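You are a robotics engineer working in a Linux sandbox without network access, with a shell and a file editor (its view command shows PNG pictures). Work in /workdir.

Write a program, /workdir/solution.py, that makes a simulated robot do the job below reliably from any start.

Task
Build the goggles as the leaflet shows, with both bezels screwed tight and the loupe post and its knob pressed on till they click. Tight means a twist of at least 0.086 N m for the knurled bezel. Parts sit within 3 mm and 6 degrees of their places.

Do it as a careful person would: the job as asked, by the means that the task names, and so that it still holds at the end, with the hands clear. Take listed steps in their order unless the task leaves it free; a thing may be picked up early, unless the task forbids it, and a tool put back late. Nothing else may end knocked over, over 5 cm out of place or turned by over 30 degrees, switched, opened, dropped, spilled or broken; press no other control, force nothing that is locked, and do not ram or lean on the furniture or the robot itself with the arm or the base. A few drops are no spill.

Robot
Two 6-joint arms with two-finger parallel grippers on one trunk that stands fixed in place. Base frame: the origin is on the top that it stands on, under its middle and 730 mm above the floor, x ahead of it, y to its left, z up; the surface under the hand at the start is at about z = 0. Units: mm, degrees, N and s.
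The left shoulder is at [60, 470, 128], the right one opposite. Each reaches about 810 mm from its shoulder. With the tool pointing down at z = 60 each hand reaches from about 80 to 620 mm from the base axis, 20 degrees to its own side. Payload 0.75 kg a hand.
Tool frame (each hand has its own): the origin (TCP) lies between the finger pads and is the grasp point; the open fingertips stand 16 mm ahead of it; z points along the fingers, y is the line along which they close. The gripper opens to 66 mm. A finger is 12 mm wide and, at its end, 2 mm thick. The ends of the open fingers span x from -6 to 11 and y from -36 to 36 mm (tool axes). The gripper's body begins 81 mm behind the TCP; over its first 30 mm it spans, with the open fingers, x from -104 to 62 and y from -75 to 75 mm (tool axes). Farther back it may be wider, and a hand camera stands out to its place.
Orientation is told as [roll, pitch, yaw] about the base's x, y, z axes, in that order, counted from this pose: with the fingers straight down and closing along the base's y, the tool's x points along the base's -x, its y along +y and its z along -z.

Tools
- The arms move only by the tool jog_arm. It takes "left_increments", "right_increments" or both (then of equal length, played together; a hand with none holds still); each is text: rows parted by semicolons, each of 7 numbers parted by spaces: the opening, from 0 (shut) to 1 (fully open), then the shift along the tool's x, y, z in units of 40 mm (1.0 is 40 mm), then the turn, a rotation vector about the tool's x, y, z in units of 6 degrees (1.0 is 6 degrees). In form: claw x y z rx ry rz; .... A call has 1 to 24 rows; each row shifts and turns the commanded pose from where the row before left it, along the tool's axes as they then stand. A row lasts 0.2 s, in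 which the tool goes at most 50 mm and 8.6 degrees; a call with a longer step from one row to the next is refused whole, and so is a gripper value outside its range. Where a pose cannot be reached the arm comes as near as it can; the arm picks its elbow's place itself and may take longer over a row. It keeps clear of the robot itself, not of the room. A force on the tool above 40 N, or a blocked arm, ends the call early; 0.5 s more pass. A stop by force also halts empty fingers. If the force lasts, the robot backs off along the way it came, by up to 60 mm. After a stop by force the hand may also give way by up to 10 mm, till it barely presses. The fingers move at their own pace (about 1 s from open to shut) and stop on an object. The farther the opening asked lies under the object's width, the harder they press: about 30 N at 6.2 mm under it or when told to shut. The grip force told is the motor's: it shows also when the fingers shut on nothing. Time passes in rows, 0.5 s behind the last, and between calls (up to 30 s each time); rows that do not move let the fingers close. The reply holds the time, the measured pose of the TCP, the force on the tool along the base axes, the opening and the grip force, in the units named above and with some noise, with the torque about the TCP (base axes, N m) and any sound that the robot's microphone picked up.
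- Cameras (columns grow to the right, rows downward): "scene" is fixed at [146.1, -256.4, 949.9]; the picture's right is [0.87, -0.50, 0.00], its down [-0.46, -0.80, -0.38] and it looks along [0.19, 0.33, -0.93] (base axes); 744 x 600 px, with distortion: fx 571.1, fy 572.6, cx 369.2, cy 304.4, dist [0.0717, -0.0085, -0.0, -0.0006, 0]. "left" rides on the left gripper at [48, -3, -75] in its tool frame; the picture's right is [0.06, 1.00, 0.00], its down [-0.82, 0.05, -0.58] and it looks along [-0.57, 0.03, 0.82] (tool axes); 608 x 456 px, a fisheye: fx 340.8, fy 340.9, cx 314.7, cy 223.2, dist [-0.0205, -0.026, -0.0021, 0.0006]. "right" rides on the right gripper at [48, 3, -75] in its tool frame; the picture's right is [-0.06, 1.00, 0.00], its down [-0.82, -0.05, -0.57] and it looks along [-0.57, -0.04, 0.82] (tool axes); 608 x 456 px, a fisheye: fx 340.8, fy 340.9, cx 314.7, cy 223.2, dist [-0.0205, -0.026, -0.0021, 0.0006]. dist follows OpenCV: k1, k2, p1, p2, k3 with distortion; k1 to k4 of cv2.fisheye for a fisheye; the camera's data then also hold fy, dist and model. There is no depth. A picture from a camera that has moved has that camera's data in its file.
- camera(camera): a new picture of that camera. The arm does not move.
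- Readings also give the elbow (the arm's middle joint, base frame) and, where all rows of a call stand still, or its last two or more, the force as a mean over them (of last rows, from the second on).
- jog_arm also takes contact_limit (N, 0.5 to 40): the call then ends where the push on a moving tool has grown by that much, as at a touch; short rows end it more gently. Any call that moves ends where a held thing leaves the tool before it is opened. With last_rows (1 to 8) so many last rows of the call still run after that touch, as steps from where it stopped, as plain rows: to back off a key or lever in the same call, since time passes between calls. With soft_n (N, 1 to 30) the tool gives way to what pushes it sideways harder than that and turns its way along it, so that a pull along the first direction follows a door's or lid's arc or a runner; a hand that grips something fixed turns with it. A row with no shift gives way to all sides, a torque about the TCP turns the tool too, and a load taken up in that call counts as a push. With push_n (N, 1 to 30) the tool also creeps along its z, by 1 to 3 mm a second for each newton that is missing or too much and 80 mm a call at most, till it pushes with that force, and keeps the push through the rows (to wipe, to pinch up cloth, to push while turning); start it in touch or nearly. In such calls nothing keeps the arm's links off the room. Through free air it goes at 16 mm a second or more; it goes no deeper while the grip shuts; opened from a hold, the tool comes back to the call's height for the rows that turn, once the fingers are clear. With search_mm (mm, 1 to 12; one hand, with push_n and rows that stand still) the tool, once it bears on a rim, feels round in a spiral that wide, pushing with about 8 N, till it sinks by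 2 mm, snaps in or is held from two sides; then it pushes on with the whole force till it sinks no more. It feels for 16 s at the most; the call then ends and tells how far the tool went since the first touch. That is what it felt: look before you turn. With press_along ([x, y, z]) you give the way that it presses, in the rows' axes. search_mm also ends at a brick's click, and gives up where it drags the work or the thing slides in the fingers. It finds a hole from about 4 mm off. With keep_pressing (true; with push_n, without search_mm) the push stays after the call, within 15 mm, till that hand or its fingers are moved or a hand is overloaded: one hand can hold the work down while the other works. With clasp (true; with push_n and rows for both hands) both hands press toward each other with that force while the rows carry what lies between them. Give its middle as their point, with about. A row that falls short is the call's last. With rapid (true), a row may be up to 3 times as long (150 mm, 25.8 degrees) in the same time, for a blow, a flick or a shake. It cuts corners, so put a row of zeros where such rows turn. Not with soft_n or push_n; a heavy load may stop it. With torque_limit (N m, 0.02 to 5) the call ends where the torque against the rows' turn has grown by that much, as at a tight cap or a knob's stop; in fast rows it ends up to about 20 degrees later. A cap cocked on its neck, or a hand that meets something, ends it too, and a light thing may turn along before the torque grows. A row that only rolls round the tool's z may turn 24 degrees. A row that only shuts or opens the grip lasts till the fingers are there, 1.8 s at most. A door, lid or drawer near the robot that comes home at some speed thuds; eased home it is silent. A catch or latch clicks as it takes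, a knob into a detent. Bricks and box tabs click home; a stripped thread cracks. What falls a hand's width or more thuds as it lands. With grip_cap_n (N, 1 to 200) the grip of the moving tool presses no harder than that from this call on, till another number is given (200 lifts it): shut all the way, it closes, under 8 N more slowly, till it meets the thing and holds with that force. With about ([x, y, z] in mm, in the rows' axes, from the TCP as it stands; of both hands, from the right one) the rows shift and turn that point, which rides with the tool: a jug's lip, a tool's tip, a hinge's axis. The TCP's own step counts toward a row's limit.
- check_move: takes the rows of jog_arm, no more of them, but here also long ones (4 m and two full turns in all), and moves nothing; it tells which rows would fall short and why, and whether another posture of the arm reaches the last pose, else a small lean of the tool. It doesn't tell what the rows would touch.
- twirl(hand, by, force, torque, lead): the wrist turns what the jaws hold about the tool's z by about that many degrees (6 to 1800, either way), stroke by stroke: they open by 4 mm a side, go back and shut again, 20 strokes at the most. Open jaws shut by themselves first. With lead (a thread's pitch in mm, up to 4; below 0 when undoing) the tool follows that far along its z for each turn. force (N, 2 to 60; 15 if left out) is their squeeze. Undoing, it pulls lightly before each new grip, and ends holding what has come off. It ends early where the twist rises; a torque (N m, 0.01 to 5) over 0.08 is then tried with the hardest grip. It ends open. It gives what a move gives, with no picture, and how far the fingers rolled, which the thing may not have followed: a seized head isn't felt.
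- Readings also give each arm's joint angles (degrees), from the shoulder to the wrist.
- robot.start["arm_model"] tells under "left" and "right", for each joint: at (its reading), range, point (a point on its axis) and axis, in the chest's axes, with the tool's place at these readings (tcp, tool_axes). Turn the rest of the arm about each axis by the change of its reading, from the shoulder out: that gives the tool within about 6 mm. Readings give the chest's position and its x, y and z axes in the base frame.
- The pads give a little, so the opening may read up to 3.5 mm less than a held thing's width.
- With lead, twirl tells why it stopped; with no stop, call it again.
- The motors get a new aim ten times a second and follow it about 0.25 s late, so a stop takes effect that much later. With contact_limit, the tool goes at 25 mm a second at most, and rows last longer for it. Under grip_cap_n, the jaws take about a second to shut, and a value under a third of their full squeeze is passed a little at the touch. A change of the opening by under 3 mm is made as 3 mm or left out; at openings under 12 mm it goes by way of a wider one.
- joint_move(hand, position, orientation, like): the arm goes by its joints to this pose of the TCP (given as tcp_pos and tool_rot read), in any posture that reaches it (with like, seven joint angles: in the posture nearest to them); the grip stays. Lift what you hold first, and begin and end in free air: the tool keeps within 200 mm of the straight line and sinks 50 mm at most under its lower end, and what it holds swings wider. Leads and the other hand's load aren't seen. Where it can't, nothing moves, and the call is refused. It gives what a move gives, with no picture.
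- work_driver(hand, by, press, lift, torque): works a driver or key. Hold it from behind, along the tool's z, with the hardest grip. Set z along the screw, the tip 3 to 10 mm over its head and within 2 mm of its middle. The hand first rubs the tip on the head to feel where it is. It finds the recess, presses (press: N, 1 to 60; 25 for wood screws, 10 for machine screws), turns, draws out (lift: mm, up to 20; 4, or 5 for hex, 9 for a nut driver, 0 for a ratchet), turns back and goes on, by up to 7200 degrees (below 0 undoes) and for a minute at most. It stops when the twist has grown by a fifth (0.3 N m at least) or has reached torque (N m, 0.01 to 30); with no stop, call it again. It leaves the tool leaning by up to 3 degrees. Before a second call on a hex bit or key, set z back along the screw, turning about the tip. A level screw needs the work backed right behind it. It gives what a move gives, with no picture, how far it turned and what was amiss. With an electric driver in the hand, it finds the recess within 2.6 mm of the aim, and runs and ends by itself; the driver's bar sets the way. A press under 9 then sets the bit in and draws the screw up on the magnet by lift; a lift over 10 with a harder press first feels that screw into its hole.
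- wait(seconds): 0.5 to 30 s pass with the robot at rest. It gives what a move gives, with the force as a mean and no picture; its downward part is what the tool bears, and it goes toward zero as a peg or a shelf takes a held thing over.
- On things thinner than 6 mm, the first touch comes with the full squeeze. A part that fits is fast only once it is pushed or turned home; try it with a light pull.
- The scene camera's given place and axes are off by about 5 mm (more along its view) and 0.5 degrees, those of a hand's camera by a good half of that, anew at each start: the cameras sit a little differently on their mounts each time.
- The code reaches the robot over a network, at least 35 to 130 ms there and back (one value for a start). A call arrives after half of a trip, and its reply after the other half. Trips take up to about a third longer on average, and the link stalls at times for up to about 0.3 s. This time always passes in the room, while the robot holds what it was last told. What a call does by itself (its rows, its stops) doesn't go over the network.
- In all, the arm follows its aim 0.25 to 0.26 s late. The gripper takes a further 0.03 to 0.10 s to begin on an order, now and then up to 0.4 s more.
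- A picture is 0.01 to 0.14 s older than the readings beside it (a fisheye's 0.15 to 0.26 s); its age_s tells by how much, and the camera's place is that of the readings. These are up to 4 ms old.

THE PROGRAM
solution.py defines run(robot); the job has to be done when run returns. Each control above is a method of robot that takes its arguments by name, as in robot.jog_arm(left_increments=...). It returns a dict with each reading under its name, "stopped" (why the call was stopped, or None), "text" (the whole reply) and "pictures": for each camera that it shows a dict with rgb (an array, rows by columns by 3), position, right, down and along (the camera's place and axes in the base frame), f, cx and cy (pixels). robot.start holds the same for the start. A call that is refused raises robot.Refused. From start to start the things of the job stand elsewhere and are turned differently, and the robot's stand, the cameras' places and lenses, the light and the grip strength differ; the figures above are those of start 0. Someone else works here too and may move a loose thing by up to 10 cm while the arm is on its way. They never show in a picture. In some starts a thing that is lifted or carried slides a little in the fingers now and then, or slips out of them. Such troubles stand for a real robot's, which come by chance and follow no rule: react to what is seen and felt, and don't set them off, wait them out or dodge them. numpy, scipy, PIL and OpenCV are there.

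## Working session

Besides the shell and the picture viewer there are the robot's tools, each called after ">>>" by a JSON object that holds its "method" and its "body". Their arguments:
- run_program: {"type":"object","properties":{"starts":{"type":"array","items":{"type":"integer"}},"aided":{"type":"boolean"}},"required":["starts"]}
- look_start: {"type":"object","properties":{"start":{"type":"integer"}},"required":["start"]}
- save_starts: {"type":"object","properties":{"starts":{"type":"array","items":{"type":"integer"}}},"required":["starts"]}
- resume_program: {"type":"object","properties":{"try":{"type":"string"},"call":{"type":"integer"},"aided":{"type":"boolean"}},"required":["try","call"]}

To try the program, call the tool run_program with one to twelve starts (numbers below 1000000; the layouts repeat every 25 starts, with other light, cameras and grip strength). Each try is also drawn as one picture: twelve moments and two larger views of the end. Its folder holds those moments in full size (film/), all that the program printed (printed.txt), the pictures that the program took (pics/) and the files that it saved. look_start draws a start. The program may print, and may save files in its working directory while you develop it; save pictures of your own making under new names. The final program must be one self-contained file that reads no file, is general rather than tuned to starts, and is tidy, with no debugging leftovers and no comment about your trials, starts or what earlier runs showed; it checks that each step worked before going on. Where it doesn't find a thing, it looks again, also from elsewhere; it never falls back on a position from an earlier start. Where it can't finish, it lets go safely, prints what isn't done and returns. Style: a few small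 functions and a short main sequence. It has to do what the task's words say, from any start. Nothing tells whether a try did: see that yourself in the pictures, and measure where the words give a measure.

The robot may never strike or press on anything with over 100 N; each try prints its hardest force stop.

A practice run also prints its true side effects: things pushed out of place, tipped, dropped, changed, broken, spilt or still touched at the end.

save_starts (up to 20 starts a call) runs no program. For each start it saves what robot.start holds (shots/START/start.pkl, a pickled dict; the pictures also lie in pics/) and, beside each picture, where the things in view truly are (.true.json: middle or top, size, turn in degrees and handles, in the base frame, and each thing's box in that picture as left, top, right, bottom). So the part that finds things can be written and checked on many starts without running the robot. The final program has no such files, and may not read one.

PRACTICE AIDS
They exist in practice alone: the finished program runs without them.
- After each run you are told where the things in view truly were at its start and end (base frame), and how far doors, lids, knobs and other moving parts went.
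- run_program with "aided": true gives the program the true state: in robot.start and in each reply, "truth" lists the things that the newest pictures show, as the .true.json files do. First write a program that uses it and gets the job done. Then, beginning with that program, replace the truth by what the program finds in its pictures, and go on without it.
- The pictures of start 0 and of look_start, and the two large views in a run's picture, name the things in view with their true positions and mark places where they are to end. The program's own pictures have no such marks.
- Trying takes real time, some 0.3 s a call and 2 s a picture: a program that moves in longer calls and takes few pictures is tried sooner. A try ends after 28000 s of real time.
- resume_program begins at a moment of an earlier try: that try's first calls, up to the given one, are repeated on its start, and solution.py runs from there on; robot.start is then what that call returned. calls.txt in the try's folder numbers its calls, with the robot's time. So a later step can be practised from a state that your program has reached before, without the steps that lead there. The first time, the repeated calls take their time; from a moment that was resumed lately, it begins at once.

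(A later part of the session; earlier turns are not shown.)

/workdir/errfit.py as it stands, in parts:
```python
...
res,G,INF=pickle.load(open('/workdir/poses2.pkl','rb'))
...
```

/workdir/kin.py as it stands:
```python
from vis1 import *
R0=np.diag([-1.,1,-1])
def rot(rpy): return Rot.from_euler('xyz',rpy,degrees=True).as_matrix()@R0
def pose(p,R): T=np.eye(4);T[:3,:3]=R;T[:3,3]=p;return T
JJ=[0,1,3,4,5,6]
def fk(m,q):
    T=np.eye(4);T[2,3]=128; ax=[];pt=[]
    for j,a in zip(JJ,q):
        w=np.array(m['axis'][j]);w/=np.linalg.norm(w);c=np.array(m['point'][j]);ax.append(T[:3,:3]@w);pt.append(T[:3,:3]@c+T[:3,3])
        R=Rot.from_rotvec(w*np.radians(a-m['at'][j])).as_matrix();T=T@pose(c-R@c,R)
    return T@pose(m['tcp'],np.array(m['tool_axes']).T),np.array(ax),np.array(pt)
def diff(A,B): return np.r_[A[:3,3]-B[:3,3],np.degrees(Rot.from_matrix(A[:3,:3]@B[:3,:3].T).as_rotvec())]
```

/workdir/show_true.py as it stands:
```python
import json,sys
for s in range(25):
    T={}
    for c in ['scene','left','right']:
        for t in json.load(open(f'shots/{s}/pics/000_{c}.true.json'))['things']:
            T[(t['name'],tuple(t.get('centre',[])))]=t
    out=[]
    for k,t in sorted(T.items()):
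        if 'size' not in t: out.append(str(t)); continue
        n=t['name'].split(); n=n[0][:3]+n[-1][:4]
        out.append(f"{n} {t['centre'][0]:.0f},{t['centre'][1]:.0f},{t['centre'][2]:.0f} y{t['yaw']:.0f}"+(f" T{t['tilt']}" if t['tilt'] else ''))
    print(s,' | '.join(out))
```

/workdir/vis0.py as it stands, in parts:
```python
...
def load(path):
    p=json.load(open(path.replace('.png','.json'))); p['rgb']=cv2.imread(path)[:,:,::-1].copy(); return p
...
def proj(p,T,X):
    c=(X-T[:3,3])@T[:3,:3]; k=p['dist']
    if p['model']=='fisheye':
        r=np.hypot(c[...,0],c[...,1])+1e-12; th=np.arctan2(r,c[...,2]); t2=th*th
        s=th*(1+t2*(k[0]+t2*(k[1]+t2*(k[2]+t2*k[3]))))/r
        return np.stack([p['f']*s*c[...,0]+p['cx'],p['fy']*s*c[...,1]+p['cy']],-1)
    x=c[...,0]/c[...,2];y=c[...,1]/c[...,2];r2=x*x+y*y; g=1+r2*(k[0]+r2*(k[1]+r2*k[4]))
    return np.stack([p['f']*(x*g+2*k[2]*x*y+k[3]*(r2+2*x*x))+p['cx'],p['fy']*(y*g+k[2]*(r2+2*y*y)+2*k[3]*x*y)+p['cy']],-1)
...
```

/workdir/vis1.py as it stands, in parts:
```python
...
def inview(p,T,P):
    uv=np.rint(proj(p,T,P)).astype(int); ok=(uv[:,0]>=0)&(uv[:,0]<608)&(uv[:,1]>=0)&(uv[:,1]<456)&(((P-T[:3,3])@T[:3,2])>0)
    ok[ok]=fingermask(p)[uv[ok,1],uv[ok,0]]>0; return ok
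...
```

```bash
cd /workdir; python show_true.py; cat fing2.py; cat fitkit3.py; cat shots/0/pics/000_scene.true.json | head -c 3000
```

```text
0 beiboar 370,50,10 y-90 | copfret 415,-110,21 y-90 | copknob 452,-202,17 y168 | gogfram 325,50,27 y-90 | gogleaf 646,49,133 y-89 | grelens 350,-165,21 y-90 | knubeze 193,255,12 y-153 T13 | knubeze 209,-144,15 y116 | larloup 436,65,15 y-70 | loupost 440,-35,40 y-90 | oralens 415,220,21 y-90 | silfret 350,265,21 y-90 | smaloup 484,271,15 y-150
1 beiboar 370,50,10 y-90 | copfret 415,-110,21 y-90 | copknob 211,-118,17 y-135 | gogfram 325,50,27 y-90 | gogleaf 642,69,133 y-90 | grelens 350,-165,21 y-90 | knubeze 77,150,6 y-73 | knubeze 259,-207,15 y50 | larloup 436,65,15 y-70 | loupost 440,-35,40 y-90 | oralens 415,220,21 y-90 | silfret 350,265,21 y-90 | smaloup 444,292,15 y11
2 beiboar 370,50,10 y-90 | copfret 415,-110,21 y-90 | copknob 485,-177,17 y-17 | gogfram 325,50,27 y-90 | gogleaf 640,50,133 y-90 | grelens 350,-165,21 y-90 | knubeze 241,-208,15 y-128 | knubeze 275,225,15 y-90 | larloup 455,37,15 y-4 | loupost 440,-35,40 y-90 | oralens 415,220,21 y-90 | silfret 350,265,21 y-90 | smaloup 479,-111,15 y-110
3 beiboar 370,33,10 y-90 | copfret 415,-127,21 y-90 | copknob 244,-211,17 y-10 | gogfram 325,33,27 y-90 | gogleaf 648,30,133 y-89 | grelens 350,-182,21 y-90 | knubeze 130,-92,6 y135 | knubeze 250,250,15 y171 | larloup 449,49,15 y-74 | loupost 440,-52,40 y-90 | oralens 415,203,21 y-90 | silfret 350,248,21 y-90 | smaloup 331,322,15 y-77
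4 beiboar 370,50,10 y-90 | copfret 415,-110,21 y-90 | copknob 302,-230,17 y-104 | gogfram 325,50,27 y-90 | gogleaf 644,109,133 y-91 | grelens 350,-165,21 y-90 | knubeze 196,249,13 y-38 T14 | knubeze 203,-181,15 y-42 T18 | larloup 436,65,15 y-70 | loupost 440,-35,40 y-90 | oralens 415,220,21 y-90 | silfret 350,265,21 y-90 | smaloup 509,184,15 y-101
5 beiboar 370,50,10 y-90 | copfret 415,-110,21 y-90 | copknob 488,37,17 y97 | gogfram 325,50,27 y-90 | gogleaf 640,50,133 y-90 | grelens 350,-165,21 y-90 | knubeze 182,-125,11 y104 T10 | knubeze 192,248,12 y109 T13 | larloup 436,65,15 y-70 | loupost 440,-35,40 y-90 | oralens 415,220,21 y-90 | silfret 350,265,21 y-90 | smaloup 473,191,15 y102
6 beiboar 370,50,10 y-90 | copfret 415,-110,21 y-90 | copknob 439,156,17 y99 | gogfram 325,50,27 y-90 | gogleaf 641,41,133 y-90 | grelens 350,-165,21 y-90 | knubeze 242,258,15 y-27 | knubeze 470,-191,15 y73 | larloup 450,106,15 y13 | loupost 440,-35,40 y-90 | oralens 415,220,21 y-90 | silfret 350,265,21 y-90 | smaloup 500,216,15 y-95
7 beiboar 370,50,10 y-90 | copfret 415,-110,21 y-90 | copknob 505,136,17 y-154 | gogfram 325,50,27 y-90 | gogleaf 640,50,133 y-90 | grelens 350,-165,21 y-90 | knubeze 100,117,6 y-21 | knubeze 242,-172,15 y119 | larloup 447,50,15 y55 | {'name': 'light switch rocker', 'centre': [736.0, 450.0, 463.0], 'handles': [[736.0, 450.0, 443.0]], 'moves': 'turns', 'axis': [0.0, -1.0, 0.0], 'pivot': [737.0, 450.0, 463.0], 'now': 7.0, 'shut_open': [-7.0, 7.0]} | loupost 440,-35,40 y-90 | oralens 415,220,21 y-90 | silfret 350,265,21 y-90 | smaloup 495,222,15 y165
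8 beiboar 370,50,10 y-90 | copfret 415,-110,21 y-90 | copknob 417,-177,17 y-172 | gogfram 325,50,27 y-90 | gogleaf 643,11,133 y-90 | grelens 350,-165,21 y-90 | knubeze 227,-105,15 y-173 | knubeze 267,247,15 y-119 | larloup 436,65,15 y-70 | loupost 440,-35,40 y-90 | oralens 415,220,21 y-90 | silfret 350,265,21 y-90 | smaloup 432,298,15 y101
9 beiboar 370,50,10 y-90 | copfret 415,-110,21 y-90 | copknob 518,-112,17 y8 | gogfram 325,50,27 y-90 | gogleaf 645,59,133 y-91 | grelens 350,-165,21 y-90 | knubeze 262,-219,15 y-112 | knubeze 275,225,15 y-90 | larloup 449,41,15 y91 | loupost 440,-35,40 y-90 | oralens 415,220,21 y-90 | silfret 350,265,21 y-90 | smaloup 504,241,15 y-121
10 beiboar 370,50,10 y-90 | copfret 415,-110,21 y-90 | copknob 495,-40,17 y54 | gogfram 325,50,27 y-90 | gogleaf 640,50,133 y-90 | grelens 350,-165,21 y-90 | knubeze 242,266,15 y136 | knubeze 482,-198,15 y-99 | larloup 436,65,15 y-70 | loupost 440,-35,40 y-90 | oralens 415,220,21 y-90 | silfret 350,265,21 y-90 | smaloup 332,357,15 y-105
11 beiboar 370,50,10 y-90 | copfret 415,-110,21 y-90 | copknob 481,-169,17 y155 | gogfram 325,50,27 y-90 | gogleaf 646,34,133 y-90 | grelens 350,-165,21 y-90 | knubeze 231,268,15 y-137 | knubeze 270,-225,15 y-7 | larloup 467,26,15 y-102 | loupost 440,-35,40 y-90 | oralens 415,220,21 y-90 | silfret 350,265,21 y-90 | smaloup 492,270,15 y112
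12 beiboar 370,50,10 y-90 | copfret 415,-110,21 y-90 | copknob 509,-134,17 y72 | gogfram 325,50,27 y-90 | gogleaf 640,38,133 y-90 | grelens 350,-165,21 y-90 | knubeze 255,-215,15 y-172 | knubeze 275,225,15 y-90 | larloup 436,65,15 y-70 | loupost 440,-35,40 y-90 | oralens 415,220,21 y-90 | silfret 350,265,21 y-90 | smaloup 467,164,15 y-173
13 beiboar 370,50,10 y-90 | copfret 415,-110,21 y-90 | copknob 500,169,17 y-144 | gogfram 325,50,27 y-90 | gogleaf 640,50,133 y-90 | grelens 350,-165,21 y-90 | knubeze 197,-129,13 y-68 T14 | knubeze 218,236,15 y1 | larloup 436,65,15 y-70 | loupost 440,-35,40 y-90 | oralens 415,220,21 y-90 | silfret 350,265,21 y-90 | smaloup 497,-133,15 y-8
14 beiboar 370,50,10 y-90 | copfret 415,-110,21 y-90 | copknob 219,-128,17 y-93 | gogfram 325,50,27 y-90 | gogleaf 645,91,133 y-89 | grelens 350,-165,21 y-90 | knubeze 221,248,15 y-8 | knubeze 489,-128,15 y99 | larloup 436,65,15 y-70 | loupost 440,-35,40 y-90 | oralens 415,220,21 y-90 | silfret 350,265,21 y-90 | smaloup 416,331,15 y17
15 beiboar 370,50,10 y-90 | copfret 415,-110,21 y-90 | copknob 498,61,17 y161 | gogfram 325,50,27 y-90 | gogleaf 643,44,133 y-90 | grelens 350,-165,21 y-90 | knubeze 274,-215,15 y69 | knubeze 275,225,15 y-90 | larloup 436,65,15 y-70 | loupost 440,-35,40 y-90 | oralens 415,220,21 y-90 | silfret 350,265,21 y-90 | smaloup 472,271,15 y179
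16 beiboar 370,50,10 y-90 | copfret 415,-110,21 y-90 | copknob 507,150,17 y16 | gogfram 325,50,27 y-90 | gogleaf 641,60,133 y-90 | grelens 350,-165,21 y-90 | knubeze 199,-104,14 y-2 T15 | knubeze 275,225,15 y-90 | larloup 436,65,15 y-70 | loupost 440,-35,40 y-90 | oralens 415,220,21 y-90 | silfret 350,265,21 y-90 | smaloup 422,-184,15 y144
17 beiboar 370,50,10 y-90 | copfret 415,-110,21 y-90 | copknob 502,151,17 y-104 | gogfram 325,50,27 y-90 | gogleaf 640,50,133 y-90 | grelens 350,-165,21 y-90 | knubeze 183,-164,11 y14 T10 | knubeze 216,240,15 y-170 | larloup 436,65,15 y-70 | loupost 440,-35,40 y-90 | oralens 415,220,21 y-90 | silfret 350,265,21 y-90 | smaloup 505,26,15 y73
18 beiboar 370,50,10 y-90 | copfret 415,-110,21 y-90 | copknob 410,-30,17 y-174 | gogfram 325,50,27 y-90 | gogleaf 644,15,133 y-90 | grelens 350,-165,21 y-90 | knubeze 218,263,15 y-88 | knubeze 251,-215,15 y0 | larloup 471,57,15 y38 | loupost 440,-35,40 y-90 | oralens 415,220,21 y-90 | silfret 350,265,21 y-90 | smaloup 315,346,15 y-35
19 beiboar 370,50,10 y-90 | copfret 415,-110,21 y-90 | copknob 423,-162,17 y-145 | gogfram 325,50,27 y-90 | gogleaf 640,50,133 y-90 | grelens 350,-165,21 y-90 | knubeze 224,270,15 y67 | knubeze 270,-167,15 y13 | larloup 436,65,15 y-70 | loupost 440,-35,40 y-90 | oralens 415,220,21 y-90 | silfret 350,265,21 y-90 | smaloup 427,297,15 y113
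20 beiboar 370,50,10 y-90 | copfret 415,-110,21 y-90 | copknob 303,-145,17 y36 | gogfram 325,50,27 y-90 | gogleaf 640,50,133 y-90 | grelens 350,-165,21 y-90 | knubeze 183,233,11 y2 T10 | knubeze 229,-197,15 y-52 | larloup 459,92,15 y171 | loupost 440,-35,40 y-90 | oralens 415,220,21 y-90 | silfret 350,265,21 y-90 | smaloup 495,269,15 y-21
21 beiboar 370,50,10 y-90 | copfret 415,-110,21 y-90 | copknob 462,-201,17 y108 | gogfram 325,50,27 y-90 | gogleaf 647,26,133 y-90 | grelens 350,-165,21 y-90 | knubeze 203,-179,15 y107 T18 | knubeze 272,255,15 y3 | larloup 466,24,15 y17 | loupost 440,-35,40 y-90 | oralens 415,220,21 y-90 | silfret 350,265,21 y-90 | smaloup 389,331,15 y152
22 beiboar 370,50,10 y-90 | copfret 415,-110,21 y-90 | copknob 422,-177,17 y5 | gogfram 325,50,27 y-90 | gogleaf 640,50,133 y-90 | grelens 350,-165,21 y-90 | knubeze 208,241,15 y159 | knubeze 249,-166,15 y-179 | larloup 457,41,15 y-171 | loupost 440,-35,40 y-90 | oralens 415,220,21 y-90 | silfret 350,265,21 y-90 | smaloup 477,141,15 y91
23 beiboar 370,50,10 y-90 | copfret 415,-110,21 y-90 | copknob 469,-145,17 y91 | gogfram 325,50,27 y-90 | gogleaf 644,47,133 y-90 | grelens 350,-165,21 y-90 | knubeze 254,238,15 y80 | knubeze 262,-154,15 y1 | larloup 447,48,15 y112 | loupost 440,-35,40 y-90 | oralens 415,220,21 y-90 | silfret 350,265,21 y-90 | smaloup 383,349,15 y-167
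24 beiboar 370,50,10 y-90 | copfret 415,-110,21 y-90 | copknob 482,-196,17 y10 | gogfram 325,50,27 y-90 | gogleaf 640,50,133 y-90 | grelens 350,-165,21 y-90 | knubeze 238,242,15 y-155 | knubeze 242,-94,15 y-8 | larloup 453,105,15 y142 | loupost 440,-35,40 y-90 | oralens 415,220,21 y-90 | silfret 350,265,21 y-90 | smaloup 486,208,15 y77
from errfit import *
pics=pickle.load(open('runs/009_start15/fing.pkl','rb'))
MT={('t2','left'):[-4.87,2.61,4.83],('t2','right'):[-1.52,1.19,-.88],('11','left'):[-2.02,2.29,-5.88],('11','right'):[-1.86,.71,2.44],('15','left'):[-3.56,3.44,-1.49],('15','right'):[-5.6,.75,3.63]}
groups={}
for d in ['runs/007_start2','runs/007_start11','runs/007_start15']:
    for v in pickle.load(open(d+'/views.pkl','rb'))['views'][::3]: groups.setdefault((d[-2:],v['h']),[]).append((66.,v['pic']))
for g in (1,.72,.45,.22): groups['15','right']+=[pics[g]]*2
F=dict(xf=-1.6,xn=7.8,xb=-14.,yb=1.5,x0=7.8,y0=.5,xc=15.,yc=14.)
def lines(F,w):
    P=[];D=[]
    for s in(1,-1):
        for a,b,n in(((F['xf']+1,0,16),(F['xn']-1,0,16),14),((F['xf'],0,16),(F['xb'],F['yb'],-30),30),((F['x0'],F['y0'],16),(F['xc'],F['yc'],-14),24)):
            p,d=seg((a[0],s*(w/2+a[1]),a[2]),(b[0],s*(w/2+b[1]),b[2]),n);P.append(p[1:]);D.append(d[1:])
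    return np.vstack(P),np.vstack(D)
def init():
    M0=se3([-5.6,.75,4.3,.15,0,0])@mount('right')
    O={1:dict(B=[[(118,90),(150,195)],[(455,90),(432,180)]],C=[[(50,268),(120,294)],[(480,275),(550,243)]]),.22:dict(B=[[(234,100),(252,200)],[(346,100),(334,200)]],C=[[(150,270),(220,297)],[(380,289),(450,256)]])}
    def f(x):
        G=dict(F);G.update(zip(['xb','yb','xc','yc'],x));o=[]
        for g in O:
            w,p=pics[g]
            for si,s in enumerate((1,-1)):
                for k,(a,b) in dict(B=((G['xf'],0,16),(G['xb'],G['yb'],-30)),C=((G['x0'],G['y0'],16),(G['xc'],G['yc'],-14))).items():
                    A=np.array([a[0],s*(w/2+a[1]),a[2]]);B=np.array([b[0],s*(w/2+b[1]),b[2]]);n=np.cross(A-M0[:3,3],B-M0[:3,3]);n/=np.linalg.norm(n)
                    for u,v in O[g][k][si]: o.append(340*n@M0[:3,:3]@ray(p,(607-u,455-v)))
        return np.r_[o,.01*x]
    s=least_squares(f,[-14,1.5,15,14]);print(s.x,s.fun);F.update(zip(['xb','yb','xc','yc'],s.x))
init()
Ms={k:se3(MT[k]+[0,0,0])@mount(k[1]) for k in groups}
for k in groups:
    best=(0,0)
    w,p=groups[k][1];P,D=lines(F,66.)
    for dx in np.arange(-3,3.1,1):
      for dy in np.arange(-3,3.1,1):
        for dz in (-2,0,2):
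          for rz in (-3,-1.5,0,1.5,3):
            T=se3([dx,dy,dz,0,0,rz])@Ms[k];q=match(p,T,P,D,2.5)[3].mean()
            if q>best[0]:best=(q,T)
    Ms[k]=best[1]
keys=list(F)
for it,sig in enumerate([3,3,2,2,2,1.5,1.5,1,1,1,1,1]):
    H=np.eye(len(keys))*2;b=np.zeros(len(keys));S={};Q=[]
    for k,V in groups.items():
        A=np.eye(6)*.1;B=0;c=0;T=Ms[k]
        for w,p in V:
            P,D=lines(F,w);uv,n,off,ww=match(p,T,P,D,sig);Q.append(ww.mean())
            J=np.stack([((proj(p,se3(np.eye(6)[j]*.01)@T,P)-uv)*n).sum(1)/.01 for j in range(6)],1)
            K=np.stack([((proj(p,T,lines({**F,j:F[j]+.01},w)[0])-uv)*n).sum(1)/.01 for j in keys],1)
            A=A+J.T@(J*ww[:,None]);B=B+J.T@(K*ww[:,None]);c=c+J.T@(ww*off);H+=K.T@(K*ww[:,None]);b+=K.T@(ww*off)
        A=np.linalg.inv(A);H-=B.T@A@B;b-=B.T@A@c;S[k]=(A,B,c)
    dx=np.linalg.solve(H,b)
    for j,e in zip(keys,dx):F[j]+=e
    for k,(A,B,c) in S.items():Ms[k]=se3(A@(c-B@dx))@Ms[k]
print(np.mean(Q),{k:round(float(v),2) for k,v in F.items()})
for k in Ms:
    E=Ms[k]@np.linalg.inv(mount(k[1]));print(k,diff(E,np.eye(4)),'campos',Ms[k][:3,3],'handeye',MT[k],'sd',np.sqrt(np.diag(S[k][0]))*.3*3)
from fitkit2 import *
res,G1=pickle.load(open('poses1.pkl','rb')); G.update(G1); G.update(lens_z=23,fret_z=22)
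keys=[k for k in G if k not in('lens_z','fret_z','board_z','bez_r','bez_i','bx0','bx1','bu0','pad_z')]
for it,sig in enumerate([2,2,1.5,1.5,1.5,1.2,1.2,1,1,1,1,.8,.8,.8]):
    C,tubes=kit2(G);P,D,N=flat(C); dP=[(flat(kit2({**G,k:G[k]+.01})[0])[0]-P) for k in keys]
    H=np.eye(len(keys))*5;b=np.zeros(len(keys));Q=[];S={};st={}
    for (d,i),T in res.items():
        p=VV[d][i]['pic'];v=~hidden(P,T[:3,3],tubes)&inview(p,T,P); uv,n,off,w=match(p,T,P[v],D[v],sig)
        J=np.stack([((proj(p,T@se3(np.eye(6)[k]*.01),P[v])-uv)*n).sum(1)/.01 for k in range(6)],1)
        K=np.stack([((proj(p,T,P[v]+e[v])-uv)*n).sum(1)/.01 for e in dP],1)
        A=np.linalg.inv(J.T@(J*w[:,None])+1e-2*np.eye(6));B=J.T@(K*w[:,None]);c=J.T@(w*off)
        H+=K.T@(K*w[:,None])-B.T@A@B;b+=K.T@(w*off)-B.T@A@c;S[d,i]=(A,B,c);Q.append(w.mean())
        for k,ww in zip(N[v],w): st.setdefault(k,[]).append(ww)
    dx=np.linalg.solve(H,b)*1.5
    for k,e in zip(keys,dx):G[k]+=e
    for key,(A,B,c) in S.items(): res[key]=res[key]@se3(1.5*A@(c-B@dx/1.5))
print(np.mean(Q),{k:round(float(v),2) for k,v in G.items()});print({str(k):round(float(np.mean(v)),2) for k,v in st.items()})
pickle.dump((res,G,{k:np.linalg.inv(s[0]) for k,s in S.items()}),open('poses2.pkl','wb'))
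{"time_s": 0.0, "things": [{"name": "goggle frame", "centre": [325.0, 50.0, 27.0], "size": [272.0, 58.0, 36.0], "yaw": -90.0, "tilt": 0, "foot_top_z": [9.0, 45.0], "box": [324, 251, 346, 302]}, {"name": "green lens", "centre": [350.0, -165.0, 21.0], "size": [48.0, 48.0, 4.0], "yaw": -90.0, "tilt": 0, "foot_top_z": [19.0, 23.0], "box": [432, 397, 462, 428]}, {"name": "orange lens", "centre": [415.0, 220.0, 21.0], "size": [48.0, 48.0, 4.0], "yaw": -90.0, "tilt": 0, "foot_top_z": [19.0, 23.0], "box": [351, 204, 376, 227]}, {"name": "copper cog fret", "centre": [415.0, -110.0, 21.0], "size": [48.0, 48.0, 3.0], "yaw": -90.0, "tilt": 0, "foot_top_z": [19.0, 22.0], "box": [447, 351, 476, 379]}, {"name": "silver cross fret", "centre": [350.0, 265.0, 21.0], "size": [48.0, 48.0, 3.0], "yaw": -90.0, "tilt": 0, "foot_top_z": [19.0, 22.0], "box": [309, 201, 334, 224]}, {"name": "large loupe", "centre": [436.0, 65.0, 15.0], "size": [67.0, 34.0, 12.0], "yaw": -70.0, "tilt": 0, "foot_top_z": [9.0, 21.0], "box": [419, 280, 433, 291]}, {"name": "small loupe", "centre": [484.0, 271.0, 15.0], "size": [62.0, 24.0, 12.0], "yaw": -150.0, "tilt": 0, "foot_top_z": [9.0, 21.0], "box": [372, 168, 393, 196]}, {"name": "knurled bezel", "centre": [193.0, 255.0, 12.0], "size": [59.0, 59.0, 12.0], "yaw": -153.0, "tilt": 13, "foot_top_z": [-2.0, 27.0], "box": [233, 240, 265, 272]}, {"name": "knurled bezel", "centre": [209.0, -144.0, 15.0], "size": [59.0, 59.0, 12.0], "yaw": 116.0, "tilt": 0, "foot_top_z": [9.0, 21.0], "box": [347, 427, 371, 466]}, {"name": "loupe post", "centre": [440.0, -35.0, 40.0], "size": [14.0, 14.0, 62.0], "yaw": -90.0, "tilt": 0, "foot_top_z": [9.0, 71.0], "box": [446, 309, 455, 324]}, {"name": "copper knob", "centre": [452.0, -202.0, 17.0], "size": [16.0, 16.0, 15.0], "yaw": 168.0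, "tilt": 0, "foot_top_z": [9.0, 24.0], "box": [506, 397, 517, 407]}, {"name": "beige project board", "centre": [370.0, 50.0, 10.0], "size": [860.0, 330.0, 19.0], "yaw": -90.0, "tilt": 0, "foot_top_z": [0.0, 19.0], "box": [203, 100, 621, 590]}, {"name": "goggles leaflet", "centre": [646.0, 49.0, 133.0], "size": [420.0, 193.0, 265.0], "yaw": -89.0, "tilt": 0, "foot_top_z": [0.0, 265.0], "box": [413, 30, 699, 354]}]}
```

View /workdir/start0/pics/000_scene.png

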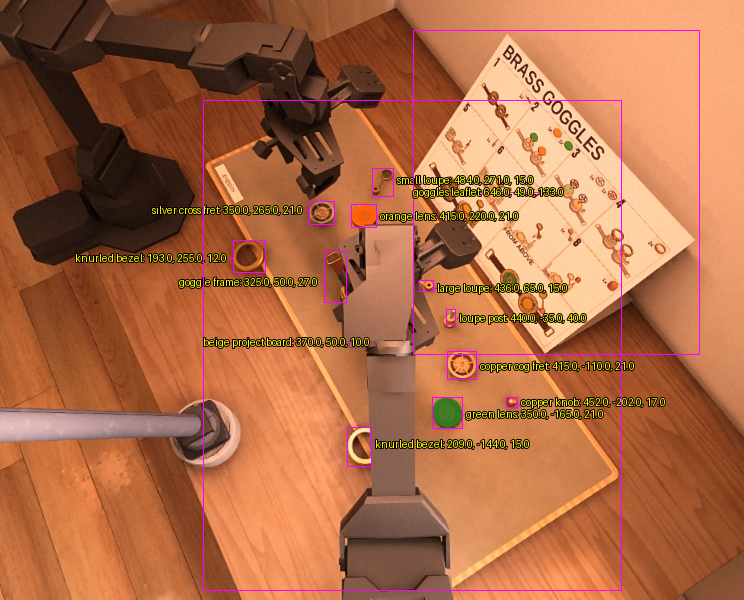

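View /workdir/runs/004_start2/pics/052_right.png

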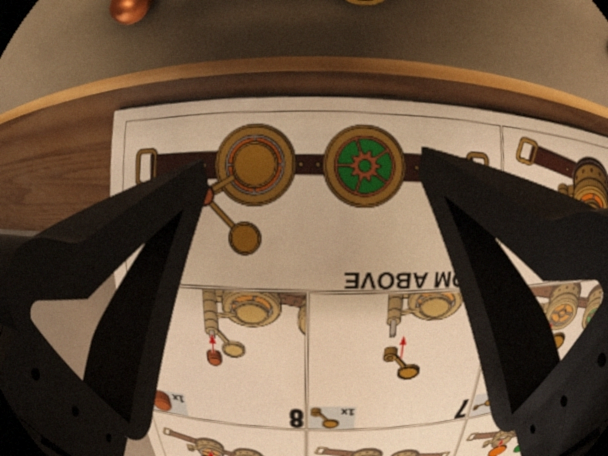

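```bash
cd /workdir; cat > t.py <<'E'
from errfit import *
import sys
parts={'2':dict(ll=(455,37,15),sl=(479,-111,15),kn=(485,-177,17),po=(440,-35,40),bz=(275,225,15)),'11':dict(ll=(467,26,15),sl=(492,270,15),kn=(481,-169,17),po=(440,-35,40),bz=(231,268,15)),'15':dict(ll=(436,65,15),sl=(472,271,15),kn=(498,61,17),po=(440,-35,40),bz=(275,225,15))}
def look(p,T,X,half,n=300):
    d=np.array(X,float)-T[:3,3];L=np.linalg.norm(d);d/=L
    up=np.array([0,0,1.])+np.array([.05,0,0]);r=np.cross(d,up);r/=np.linalg.norm(r);u=np.cross(d,r)
    g=np.linspace(-half,half,n);P=np.array(X)+g[None,:,None]*r+g[:,None,None]*u
    uv=proj(p,T,P).astype(np.float32);return cv2.remap(p['rgb'],uv[...,0],uv[...,1],cv2.INTER_CUBIC)[:,:,::-1].copy()
rows=[]
VV={d:pickle.load(open(d+'/views.pkl','rb'))['views'] for d in ['runs/007_start2','runs/007_start11','runs/007_start15']}
for k,half in dict(ll=40,sl=38,kn=14,po=38,bz=36).items():
    c=[]
    for (d,i),T in res.items():
        X=np.array(parts[d.split('start')[1]][k],float);p=VV[d][i]['pic']
        if inview(p,T,X+np.array([[half*.7,0,0],[-half*.7,0,0],[0,half*.7,0],[0,-half*.7,0]])).all(): c.append((np.linalg.norm(X-T[:3,3]),d,i))
    c.sort();print(k,[(round(a),d[-2:],i) for a,d,i in c[:6]])
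    rows.append(np.hstack([look(VV[d][i]['pic'],res[d,i],parts[d.split('start')[1]][k],half,260) for a,d,i in c[:6]]))
cv2.imwrite('pics/m.png',np.vstack(rows))
E
python t.py
```

```text
ll [(211, '15', 32), (218, 't2', 32), (227, 't2', 10), (228, 't2', 2), (231, '11', 32), (233, '11', 2)]
sl [(237, 't2', 16), (237, '15', 41), (252, '11', 41), (267, 't2', 20), (277, '15', 42), (284, 't2', 14)]
kn [(234, '11', 16), (241, 't2', 16), (245, '15', 10), (247, '15', 32), (259, '15', 2), (263, '15', 25)]
po [(193, '11', 8), (195, '15', 8), (202, 't2', 8), (202, '11', 2), (211, '15', 12), (212, '11', 12)]
bz [(204, '15', 25), (216, 't2', 37), (218, 't2', 26), (220, '15', 26), (223, 't2', 30), (224, '15', 30)]
```

View /workdir/pics/m.png

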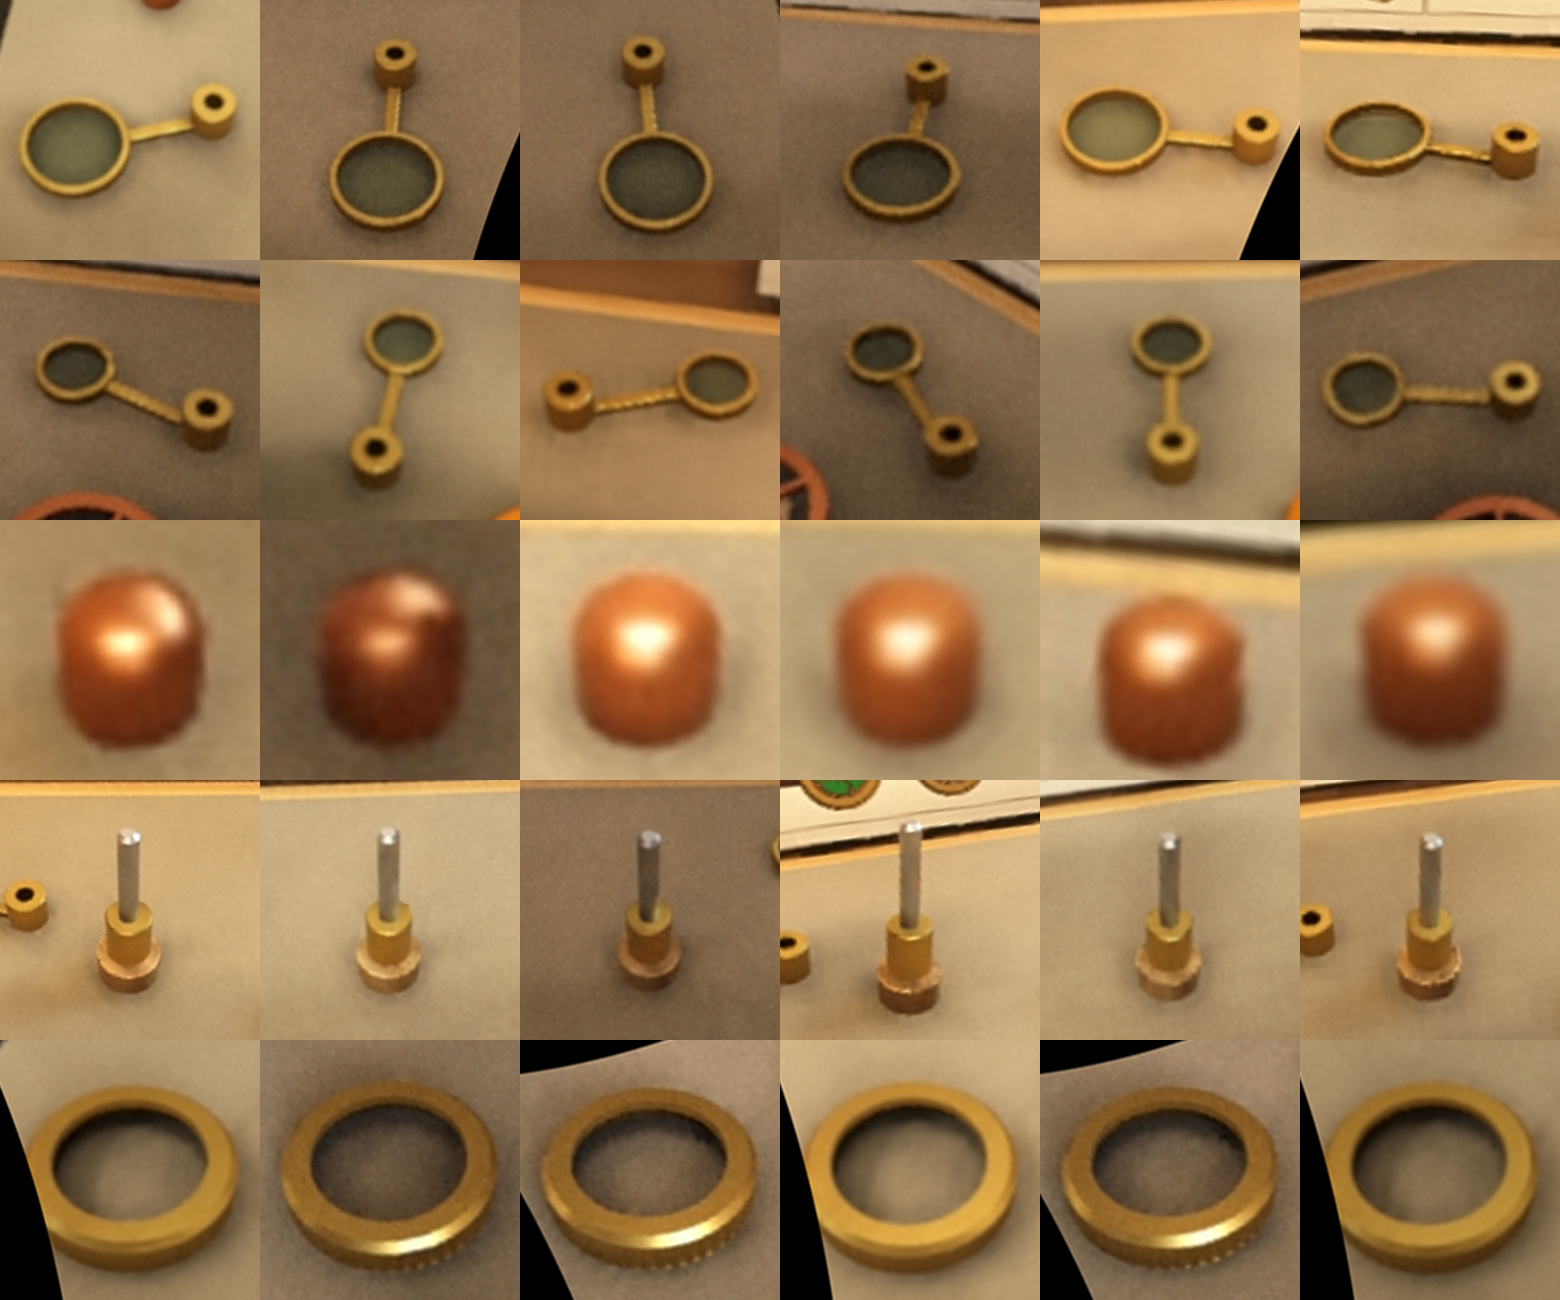

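```bash
cd /workdir; cat solution.py; ls runs/006_start2 runs/008_start15 runs/009_start15 | head -40; head -c 1500 runs/008_start15/printed.txt; head -5 runs/008_start15/calls.txt | cut -c1-300; python -c "
import pickle
s=pickle.load(open('shots/0/start.pkl','rb'))
print({k:v for k,v in s.items() if k not in('scene','left','right','pictures','arm_model','text')})
print(s['arm_model']['right']); print({k:v for k,v in s['right'].items() if k!='rgb'})"
```

```text
import sys; sys.path.insert(0,'/workdir')
from kin import *
from errfit import ik
np.set_printoptions(precision=2,suppress=True,linewidth=190)
def run(robot):
    h='right'; m=robot.start['arm_model'][h]; log=open('log.txt','w')
    def meas(r): return ik(m,np.array(r[h+'_joint angles'])[JJ],pose(r[h+'_tcp_pos'],rot(r[h+'_tool_rot'])))
    robot.joint_move(hand='left',position=[300,300,250],orientation=[0,0,0])
    r=robot.joint_move(hand=h,position=[345,-27,110],orientation=[0,0,0])
    st={'T':pose([345,-27,110],R0)}; qc=ik(m,meas(r),st['T']); q0=qc.copy()
    def go(qs,g=1):
        rows=[]
        for q in qs:
            T=fk(m,q)[0];E=np.linalg.inv(st['T'])@T;st['T']=T
            rows.append('%f '%g+' '.join('%f'%v for v in np.r_[E[:3,3]/40,np.degrees(Rot.from_matrix(E[:3,:3]).as_rotvec())/6]))
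        return robot.jog_arm(right_increments=';'.join(rows))
    for j,step,n in ((0,.05,14),(1,.2,16),(2,.1,16),(3,.1,10),(4,.1,10),(5,.1,8)):
        out=[]
        for s in [1]*n+[-1]*(n+4)+[1]*4:
            qc[j]+=s*step; r=go([qc]); q=meas(r); out.append((qc[j]-q0[j],q[j]-q0[j]))
        print('joint',j,' '.join('%.2f:%.2f'%o for o in out),'\n  all',q-qc,file=log)
    pics={}
    r=robot.joint_move(hand=h,position=[300,-300,150],orientation=[0,20,0])
    for g in (1,.72,.45,.22,0):
        r=robot.jog_arm(right_increments='%f 0 0 0 0 0 0'%g); robot.wait(seconds=.5); r=robot.wait(seconds=.5)
        pics[g]=(r[h+'_gripper_width'],robot.camera(camera=h)['pictures'][h]); print(g,r[h+'_gripper_width'],r[h+'_grasp_force'],file=log)
    pickle.dump(pics,open('fing.pkl','wb')); log.close()
runs/006_start2:
calls.txt
film
film.png
pics
printed.txt
solution.py

runs/008_start15:
film
film.png
pics
printed.txt
solution.py

runs/009_start15:
calls.txt
film
film.png
fing.pkl
log.txt
pics
printed.txt
solution.py
Traceback (most recent call last):
  File "solution.py", line 3, in <module>
    from errfit import ik
  File "/workdir/errfit.py", line 3, in <module>
    res,G,INF=pickle.load(open('poses2.pkl','rb'))
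                          ~~~~^^^^^^^^^^^^^^^^^^^
FileNotFoundError: [Errno 2] No such file or directory: 'poses2.pkl'
{'stopped': None, 'clock': 0.0, 'left_tcp_pos': [301.1, 184.1, 280.3], 'left_tool_rot': [0.5, 0.6, -0.2], 'left_contact_force': [0.6, -0.2, 0.3], 'left_moment': [-0.01, 0.0, 0.0], 'left_gripper_width': 66.0, 'left_grasp_force': 0.1, 'left_joint angles': [49.8, 4.3, 0.0, 74.7, 0.1, 101.8, 49.5], 'left_elbow': [113.1, 406.9, 423.1], 'right_tcp_pos': [284.1, -50.8, 276.1], 'right_tool_rot': [-0.8, 0.4, 0.3], 'right_contact_force': [0.2, 0.3, 0.3], 'right_moment': [0.02, -0.01, 0.01], 'right_gripper_width': 66.0, 'right_grasp_force': 0.0, 'right_joint angles': [61.9, 30.4, 0.0, 36.3, 0.0, 114.3, 61.5], 'right_elbow': [155.9, -290.9, 357.0], 'chest position': [0.1, -0.1, 127.9], 'chest axes': [[1.0, 0.0, 0.0], [0.0, 1.0, 0.0], [0.0, 0.0, 1.0]]}
{'at': [61.86, 30.39, 0.0, 36.25, 0.03, 114.33, 61.54], 'range': [[-175.0, 175.0], [-104.0, 70.0], [0.0, 0.0], [2.0, 178.0], [-175.0, 175.0], [-105.0, 126.0], [-175.0, 175.0]], 'point': [[60.0, -470.0, -48.0], [60.0, -470.0, 0.0], [60.0, -470.0, 0.0], [155.8, -290.9, 228.7], [242.4, -129.0, 308.0], [285.7, -48.0, 347.6], [284.8, -49.6, 242.9]], 'axis': [[0.0, 0.0, 1.0], [-0.8818, 0.4716, 0.0], [0.0, 0.0, 0.0], [-0.8818, 0.4716, 0.0], [0.433, 0.8095, 0.3965], [-0.8819, 0.4715, 0.0005], [-0.0084, -0.0147, -0.9999]], 'slides': [False, False, False, False, False, False, False], 'tcp': [284.1, -50.9, 147.9], 'tool_axes': [[-1.0, -0.005, 0.0076], [-0.0051, 0.9999, -0.0147], [-0.0076, -0.0147, -0.9999]]}head: cannot open 'runs/008_start15/calls.txt' for reading: No such file or directory
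Traceback (most recent call last):
  File "<string>", line 5, in <module>
    print(s['arm_model']['right']); print({k:v for k,v in s['right'].items() if k!='rgb'})
                                                          ~^^^^^^^^^
KeyError: 'right'
```

```bash
cd /workdir; cat runs/009_start15/log.txt; head -5 runs/009_start15/calls.txt | cut -c1-300; python -c "
import pickle
s=pickle.load(open('shots/0/start.pkl','rb'))
print(s.keys()); print({k:v for k,v in s['pictures']['right'].items() if k!='rgb'}); print(s['text'][:600])
D=pickle.load(open('runs/007_start2/views.pkl','rb')); print(D['start'].keys()); print(D['views'][3]['r'])
for v in D['views']: print(v['h'][0],v['r'][v['h']+'_tcp_pos'],v['r'][v['h']+'_tool_rot'],end='; ')
"
```

```text
joint 0 0.05:-0.03 0.10:-0.02 0.15:-0.02 0.20:0.08 0.25:0.08 0.30:0.15 0.35:0.15 0.40:0.24 0.45:0.26 0.50:0.25 0.55:0.26 0.60:0.34 0.65:0.35 0.70:0.43 0.65:0.46 0.60:0.44 0.55:0.44 0.50:0.44 0.45:0.44 0.40:0.46 0.35:0.46 0.30:0.44 0.25:0.43 0.20:0.41 0.15:0.25 0.10:0.23 0.05:0.20 0.00:0.19 -0.05:0.19 -0.10:0.14 -0.15:0.15 -0.20:0.06 -0.15:0.01 -0.10:0.00 -0.05:0.00 0.00:-0.01 
  all [-0.01  0.85  0.18  0.02  0.41 -0.02]
joint 1 0.20:0.89 0.40:0.87 0.60:1.19 0.80:1.21 1.00:1.39 1.20:1.55 1.40:1.91 1.60:1.93 1.80:2.01 2.00:2.12 2.20:2.43 2.40:2.79 2.60:2.79 2.80:3.13 3.00:3.12 3.20:3.36 3.00:3.45 2.80:3.43 2.60:3.37 2.40:3.43 2.20:3.45 2.00:3.44 1.80:3.42 1.60:3.40 1.40:3.33 1.20:3.36 1.00:2.98 0.80:2.92 0.60:2.97 0.40:2.33 0.20:2.33 0.00:2.27 -0.20:1.78 -0.40:1.73 -0.60:1.37 -0.80:1.30 -0.60:1.22 -0.40:1.30 -0.20:1.28 0.00:1.27 
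  all [-0.02  1.27  0.53 -0.06 -0.05 -0.03]
joint 2 0.10:0.52 0.20:0.54 0.30:0.63 0.40:1.07 0.50:1.11 0.60:0.96 0.70:1.00 0.80:0.98 0.90:1.03 1.00:1.03 1.10:1.57 1.20:1.86 1.30:1.90 1.40:1.92 1.50:1.79 1.60:1.65 1.50:1.65 1.40:1.78 1.30:1.50 1.20:1.49 1.10:1.28 1.00:1.20 0.90:1.28 0.80:1.29 0.70:1.28 0.60:1.19 0.50:0.89 0.40:0.89 0.30:0.74 0.20:0.74 0.10:0.74 0.00:0.73 -0.10:0.28 -0.20:0.32 -0.30:0.10 -0.40:0.32 -0.30:0.30 -0.20:0.30 -0.10:0.27 0.00:0.05 
  all [-0.    1.07  0.05 -0.03  0.41 -0.01]
joint 3 0.10:0.02 0.20:0.02 0.30:0.02 0.40:0.02 0.50:0.41 0.60:0.44 0.70:0.44 0.80:0.56 0.90:0.50 1.00:0.56 0.90:0.59 0.80:0.64 0.70:0.61 0.60:0.61 0.50:0.61 0.40:0.61 0.30:0.30 0.20:0.30 0.10:0.30 0.00:0.30 -0.10:0.08 -0.20:0.08 -0.30:0.08 -0.40:-0.15 -0.30:-0.18 -0.20:-0.23 -0.10:-0.23 -0.00:-0.01 
  all [-0.    1.03  0.35 -0.01 -0.08 -0.01]
joint 4 0.10:0.06 0.20:0.06 0.30:0.02 0.40:-0.12 0.50:0.00 0.60:0.61 0.70:0.65 0.80:0.69 0.90:0.57 1.00:0.58 0.90:0.58 0.80:0.55 0.70:0.55 0.60:0.57 0.50:0.58 0.40:0.21 0.30:0.21 0.20:0.26 0.10:0.30 0.00:-0.13 -0.10:-0.09 -0.20:-0.15 -0.30:-0.21 -0.40:-0.18 -0.30:-0.13 -0.20:-0.13 -0.10:-0.12 0.00:-0.21 
  all [-0.03  0.97  0.51  0.13 -0.21  0.05]
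joint 5 0.10:0.05 0.20:0.05 0.30:0.05 0.40:0.05 0.50:0.48 0.60:0.49 0.70:0.48 0.80:0.56 0.70:0.66 0.60:0.66 0.50:0.66 0.40:0.66 0.30:0.24 0.20:0.24 0.10:0.24 0.00:0.24 -0.10:0.24 -0.20:-0.03 -0.30:-0.15 -0.40:-0.16 -0.30:-0.16 -0.20:-0.16 -0.10:-0.16 0.00:-0.16 
  all [-0.03  1.06  0.33  0.16  0.03 -0.16]
1 65.9 0.2
0.72 48.1 0.0
0.45 30.0 0.1
0.22 15.2 0.2
0 0.0 24.1
1 1.0 s joint_move
2 2.2 s joint_move
3 3.0 s jog_arm
4 3.8 s jog_arm
5 4.6 s jog_arm
dict_keys(['stopped', 'text', 'clock', 'left_tcp_pos', 'left_tool_rot', 'left_contact_force', 'left_moment', 'left_gripper_width', 'left_grasp_force', 'left_joint angles', 'left_elbow', 'right_tcp_pos', 'right_tool_rot', 'right_contact_force', 'right_moment', 'right_gripper_width', 'right_grasp_force', 'right_joint angles', 'right_elbow', 'chest position', 'chest axes', 'pictures', 'arm_model'])
{'position': array([236.6, -47.8, 352. ]), 'right': array([ 0.0549,  0.9984, -0.0154]), 'down': array([ 0.8218, -0.0364,  0.5687]), 'along': array([ 0.5672, -0.0439, -0.8224]), 'f': 340.8, 'cx': 314.7, 'cy': 223.2, 'fy': 340.9, 'dist': array([-0.0205, -0.026 , -0.0021,  0.0006]), 'model': 'fisheye', 'age_s': 0.231}
clock: 0.0
left_tcp_pos: [301.1, 184.1, 280.3]
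left_tool_rot: [0.5, 0.6, -0.2]
left_contact_force: [0.6, -0.2, 0.3]
left_moment: [-0.01, 0.0, 0.0]
left_gripper_width: 66.0
left_grasp_force: 0.1
left_joint angles: [49.8, 4.3, 0.0, 74.7, 0.1, 101.8, 49.5]
left_elbow: [113.1, 406.9, 423.1]
right_tcp_pos: [284.1, -50.8, 276.1]
right_tool_rot: [-0.8, 0.4, 0.3]
right_contact_force: [0.2, 0.3, 0.3]
right_moment: [0.02, -0.01, 0.01]
right_gripper_width: 66.0
right_grasp_force: 0.0
right_joint angles: [61.9, 30.4, 0.0, 36.3, 0.0, 114.3, 61.5]
right_elbow: [155.9, -290.9, 357.0]
chest position: [0.1, -0
dict_keys(['stopped', 'text', 'clock', 'left_tcp_pos', 'left_tool_rot', 'left_contact_force', 'left_moment', 'left_gripper_width', 'left_grasp_force', 'left_joint angles', 'left_elbow', 'right_tcp_pos', 'right_tool_rot', 'right_contact_force', 'right_moment', 'right_gripper_width', 'right_grasp_force', 'right_joint angles', 'right_elbow', 'chest position', 'chest axes', 'truth', 'arm_model'])
{'stopped': None, 'text': 'clock: 9.8\nleft_tcp_pos: [279.8, 379.0, 246.4]\nleft_tool_rot: [0.3, 0.8, -0.1]\nleft_contact_force: [2.4, -0.9, 1.5]\nleft_mean force: [1.66, -0.83, 1.37]\nleft_moment: [0.03, 0.05, 0.04]\nleft_gripper_width: 65.9\nleft_grasp_force: 0.1\nleft_joint angles: [22.5, -22.2, 0.0, 108.8, 0.0, 94.3, 22.3]\nleft_elbow: [6.0, 492.0, 428.1]\nright_tcp_pos: [329.1, 8.3, 121.2]\nright_tool_rot: [-1.1, 0.5, 0.2]\nright_contact_force: [-4.3, -7.6, -1.7]\nright_mean force: [-4.55, -7.77, -1.84]\nright_moment: [0.1, -0.07, -0.02]\nright_gripper_width: 65.9\nright_grasp_force: 0.1\nright_joint angles: [60.7, 44.8, 0.0, 41.1, -0.1, 95.3, 60.4]\nright_elbow: [183.8, -248.8, 299.0]\nchest position: [-0.0, 0.0, 128.1]\nchest axes: [[1.0, 0.0, 0.0], [0.0, 1.0, 0.0], [0.0, 0.0, 1.0]]', 'clock': 9.8, 'left_tcp_pos': [279.8, 379.0, 246.4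], 'left_tool_rot': [0.3, 0.8, -0.1], 'left_contact_force': [2.4, -0.9, 1.5], 'left_mean force': [1.66, -0.83, 1.37], 'left_moment': [0.03, 0.05, 0.04], 'left_gripper_width': 65.9, 'left_grasp_force': 0.1, 'left_joint angles': [22.5, -22.2, 0.0, 108.8, 0.0, 94.3, 22.3], 'left_elbow': [6.0, 492.0, 428.1], 'right_tcp_pos': [329.1, 8.3, 121.2], 'right_tool_rot': [-1.1, 0.5, 0.2], 'right_contact_force': [-4.3, -7.6, -1.7], 'right_mean force': [-4.55, -7.77, -1.84], 'right_moment': [0.1, -0.07, -0.02], 'right_gripper_width': 65.9, 'right_grasp_force': 0.1, 'right_joint angles': [60.7, 44.8, 0.0, 41.1, -0.1, 95.3, 60.4], 'right_elbow': [183.8, -248.8, 299.0], 'chest position': [-0.0, 0.0, 128.1], 'chest axes': [[1.0, 0.0, 0.0], [0.0, 1.0, 0.0], [0.0, 0.0, 1.0]]}
r [328.7, 7.7, 121.6] [-1.1, 0.5, 0.2]; r [329.0, 7.7, 121.8] [-1.1, 0.5, 0.2]; r [329.4, 8.4, 86.1] [-1.2, 0.5, 0.2]; r [329.1, 8.3, 121.2] [-1.1, 0.5, 0.2]; r [330.1, -30.1, 130.4] [-2.2, 1.2, -0.1]; r [328.9, 7.9, 121.5] [-1.0, 0.5, 0.2]; r [329.1, 7.9, 121.5] [-1.0, 0.5, 0.2]; r [329.4, 8.7, 122.0] [-0.5, 1.0, 39.7]; r [329.4, 8.6, 121.9] [0.3, 1.2, 79.8]; r [328.8, 9.4, 118.6] [-1.2, -0.1, -39.9]; r [328.7, 8.9, 122.6] [-0.9, -0.9, -79.9]; r [328.5, 8.8, 108.8] [18.0, 1.1, 0.0]; r [328.6, -11.1, 121.8] [-0.7, 15.2, 0.1]; r [328.8, 9.3, 108.2] [-2.3, -13.8, 0.9]; r [381.7, -70.8, 178.5] [-2.1, 1.5, -0.3]; r [380.6, -138.9, 184.1] [-1.6, 1.5, -0.1]; r [379.2, -141.0, 123.4] [-0.8, 0.7, -0.1]; r [330.5, -171.4, 138.5] [-1.4, 1.2, 0.1]; r [280.4, -149.9, 205.5] [-1.7, 1.1, 0.2]; r [418.3, -70.7, 132.1] [-0.8, 0.7, 0.0]; r [379.9, -200.5, 137.6] [0.6, 1.8, 59.8]; r [280.2, -52.0, 193.8] [-1.0, 0.6, 0.0]; l [327.3, 93.8, 123.3] [1.1, 0.7, -0.3]; l [330.4, 90.6, 207.1] [1.3, 0.9, -0.2]; l [329.6, 90.6, 127.1] [0.4, 0.3,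 -0.3]; l [328.8, 90.9, 92.3] [0.5, 0.3, -0.3]; l [328.0, 92.6, 110.6] [2.0, 1.4, -0.2]; l [330.1, 128.6, 137.3] [1.2, 0.9, 0.0]; l [327.9, 93.0, 123.5] [0.9, 0.6, -0.3]; l [328.8, 62.8, 122.8] [0.8, 0.5, -0.2]; l [328.8, 90.6, 114.2] [1.7, 1.1, 0.0]; l [328.5, 90.5, 115.0] [1.9, -0.1, 39.7]; l [328.4, 90.4, 115.4] [1.4, -1.2, 79.6]; l [328.9, 90.9, 116.1] [0.5, 1.7, -39.7]; l [329.2, 91.3, 116.3] [-0.7, 1.6, -79.9]; l [328.3, 91.0, 115.7] [-18.4, 1.0, -0.4]; l [328.4, 92.1, 123.1] [12.7, 0.8, -0.1]; l [329.7, 111.0, 115.3] [1.7, 16.1, 0.7]; l [328.9, 90.7, 115.6] [1.8, -13.7, -0.4]; l [379.7, 170.8, 183.3] [1.6, 1.7, 0.2]; l [380.6, 239.1, 189.1] [1.1, 1.6, 0.1]; l [378.5, 240.1, 128.0] [0.3, 0.5, 0.0]; l [331.3, 270.5, 142.3] [0.7, 1.0, -0.1]; l [279.9, 251.0, 209.3] [1.2, 1.3, -0.1]; l [416.2, 171.9, 133.1] [0.9, 1.1, 0.0]; l [379.3, 299.8, 140.9] [-1.1, 1.5, -59.8]; l [279.6, 152.5, 193.6] [0.7, 0.7, -0.1]; 
```

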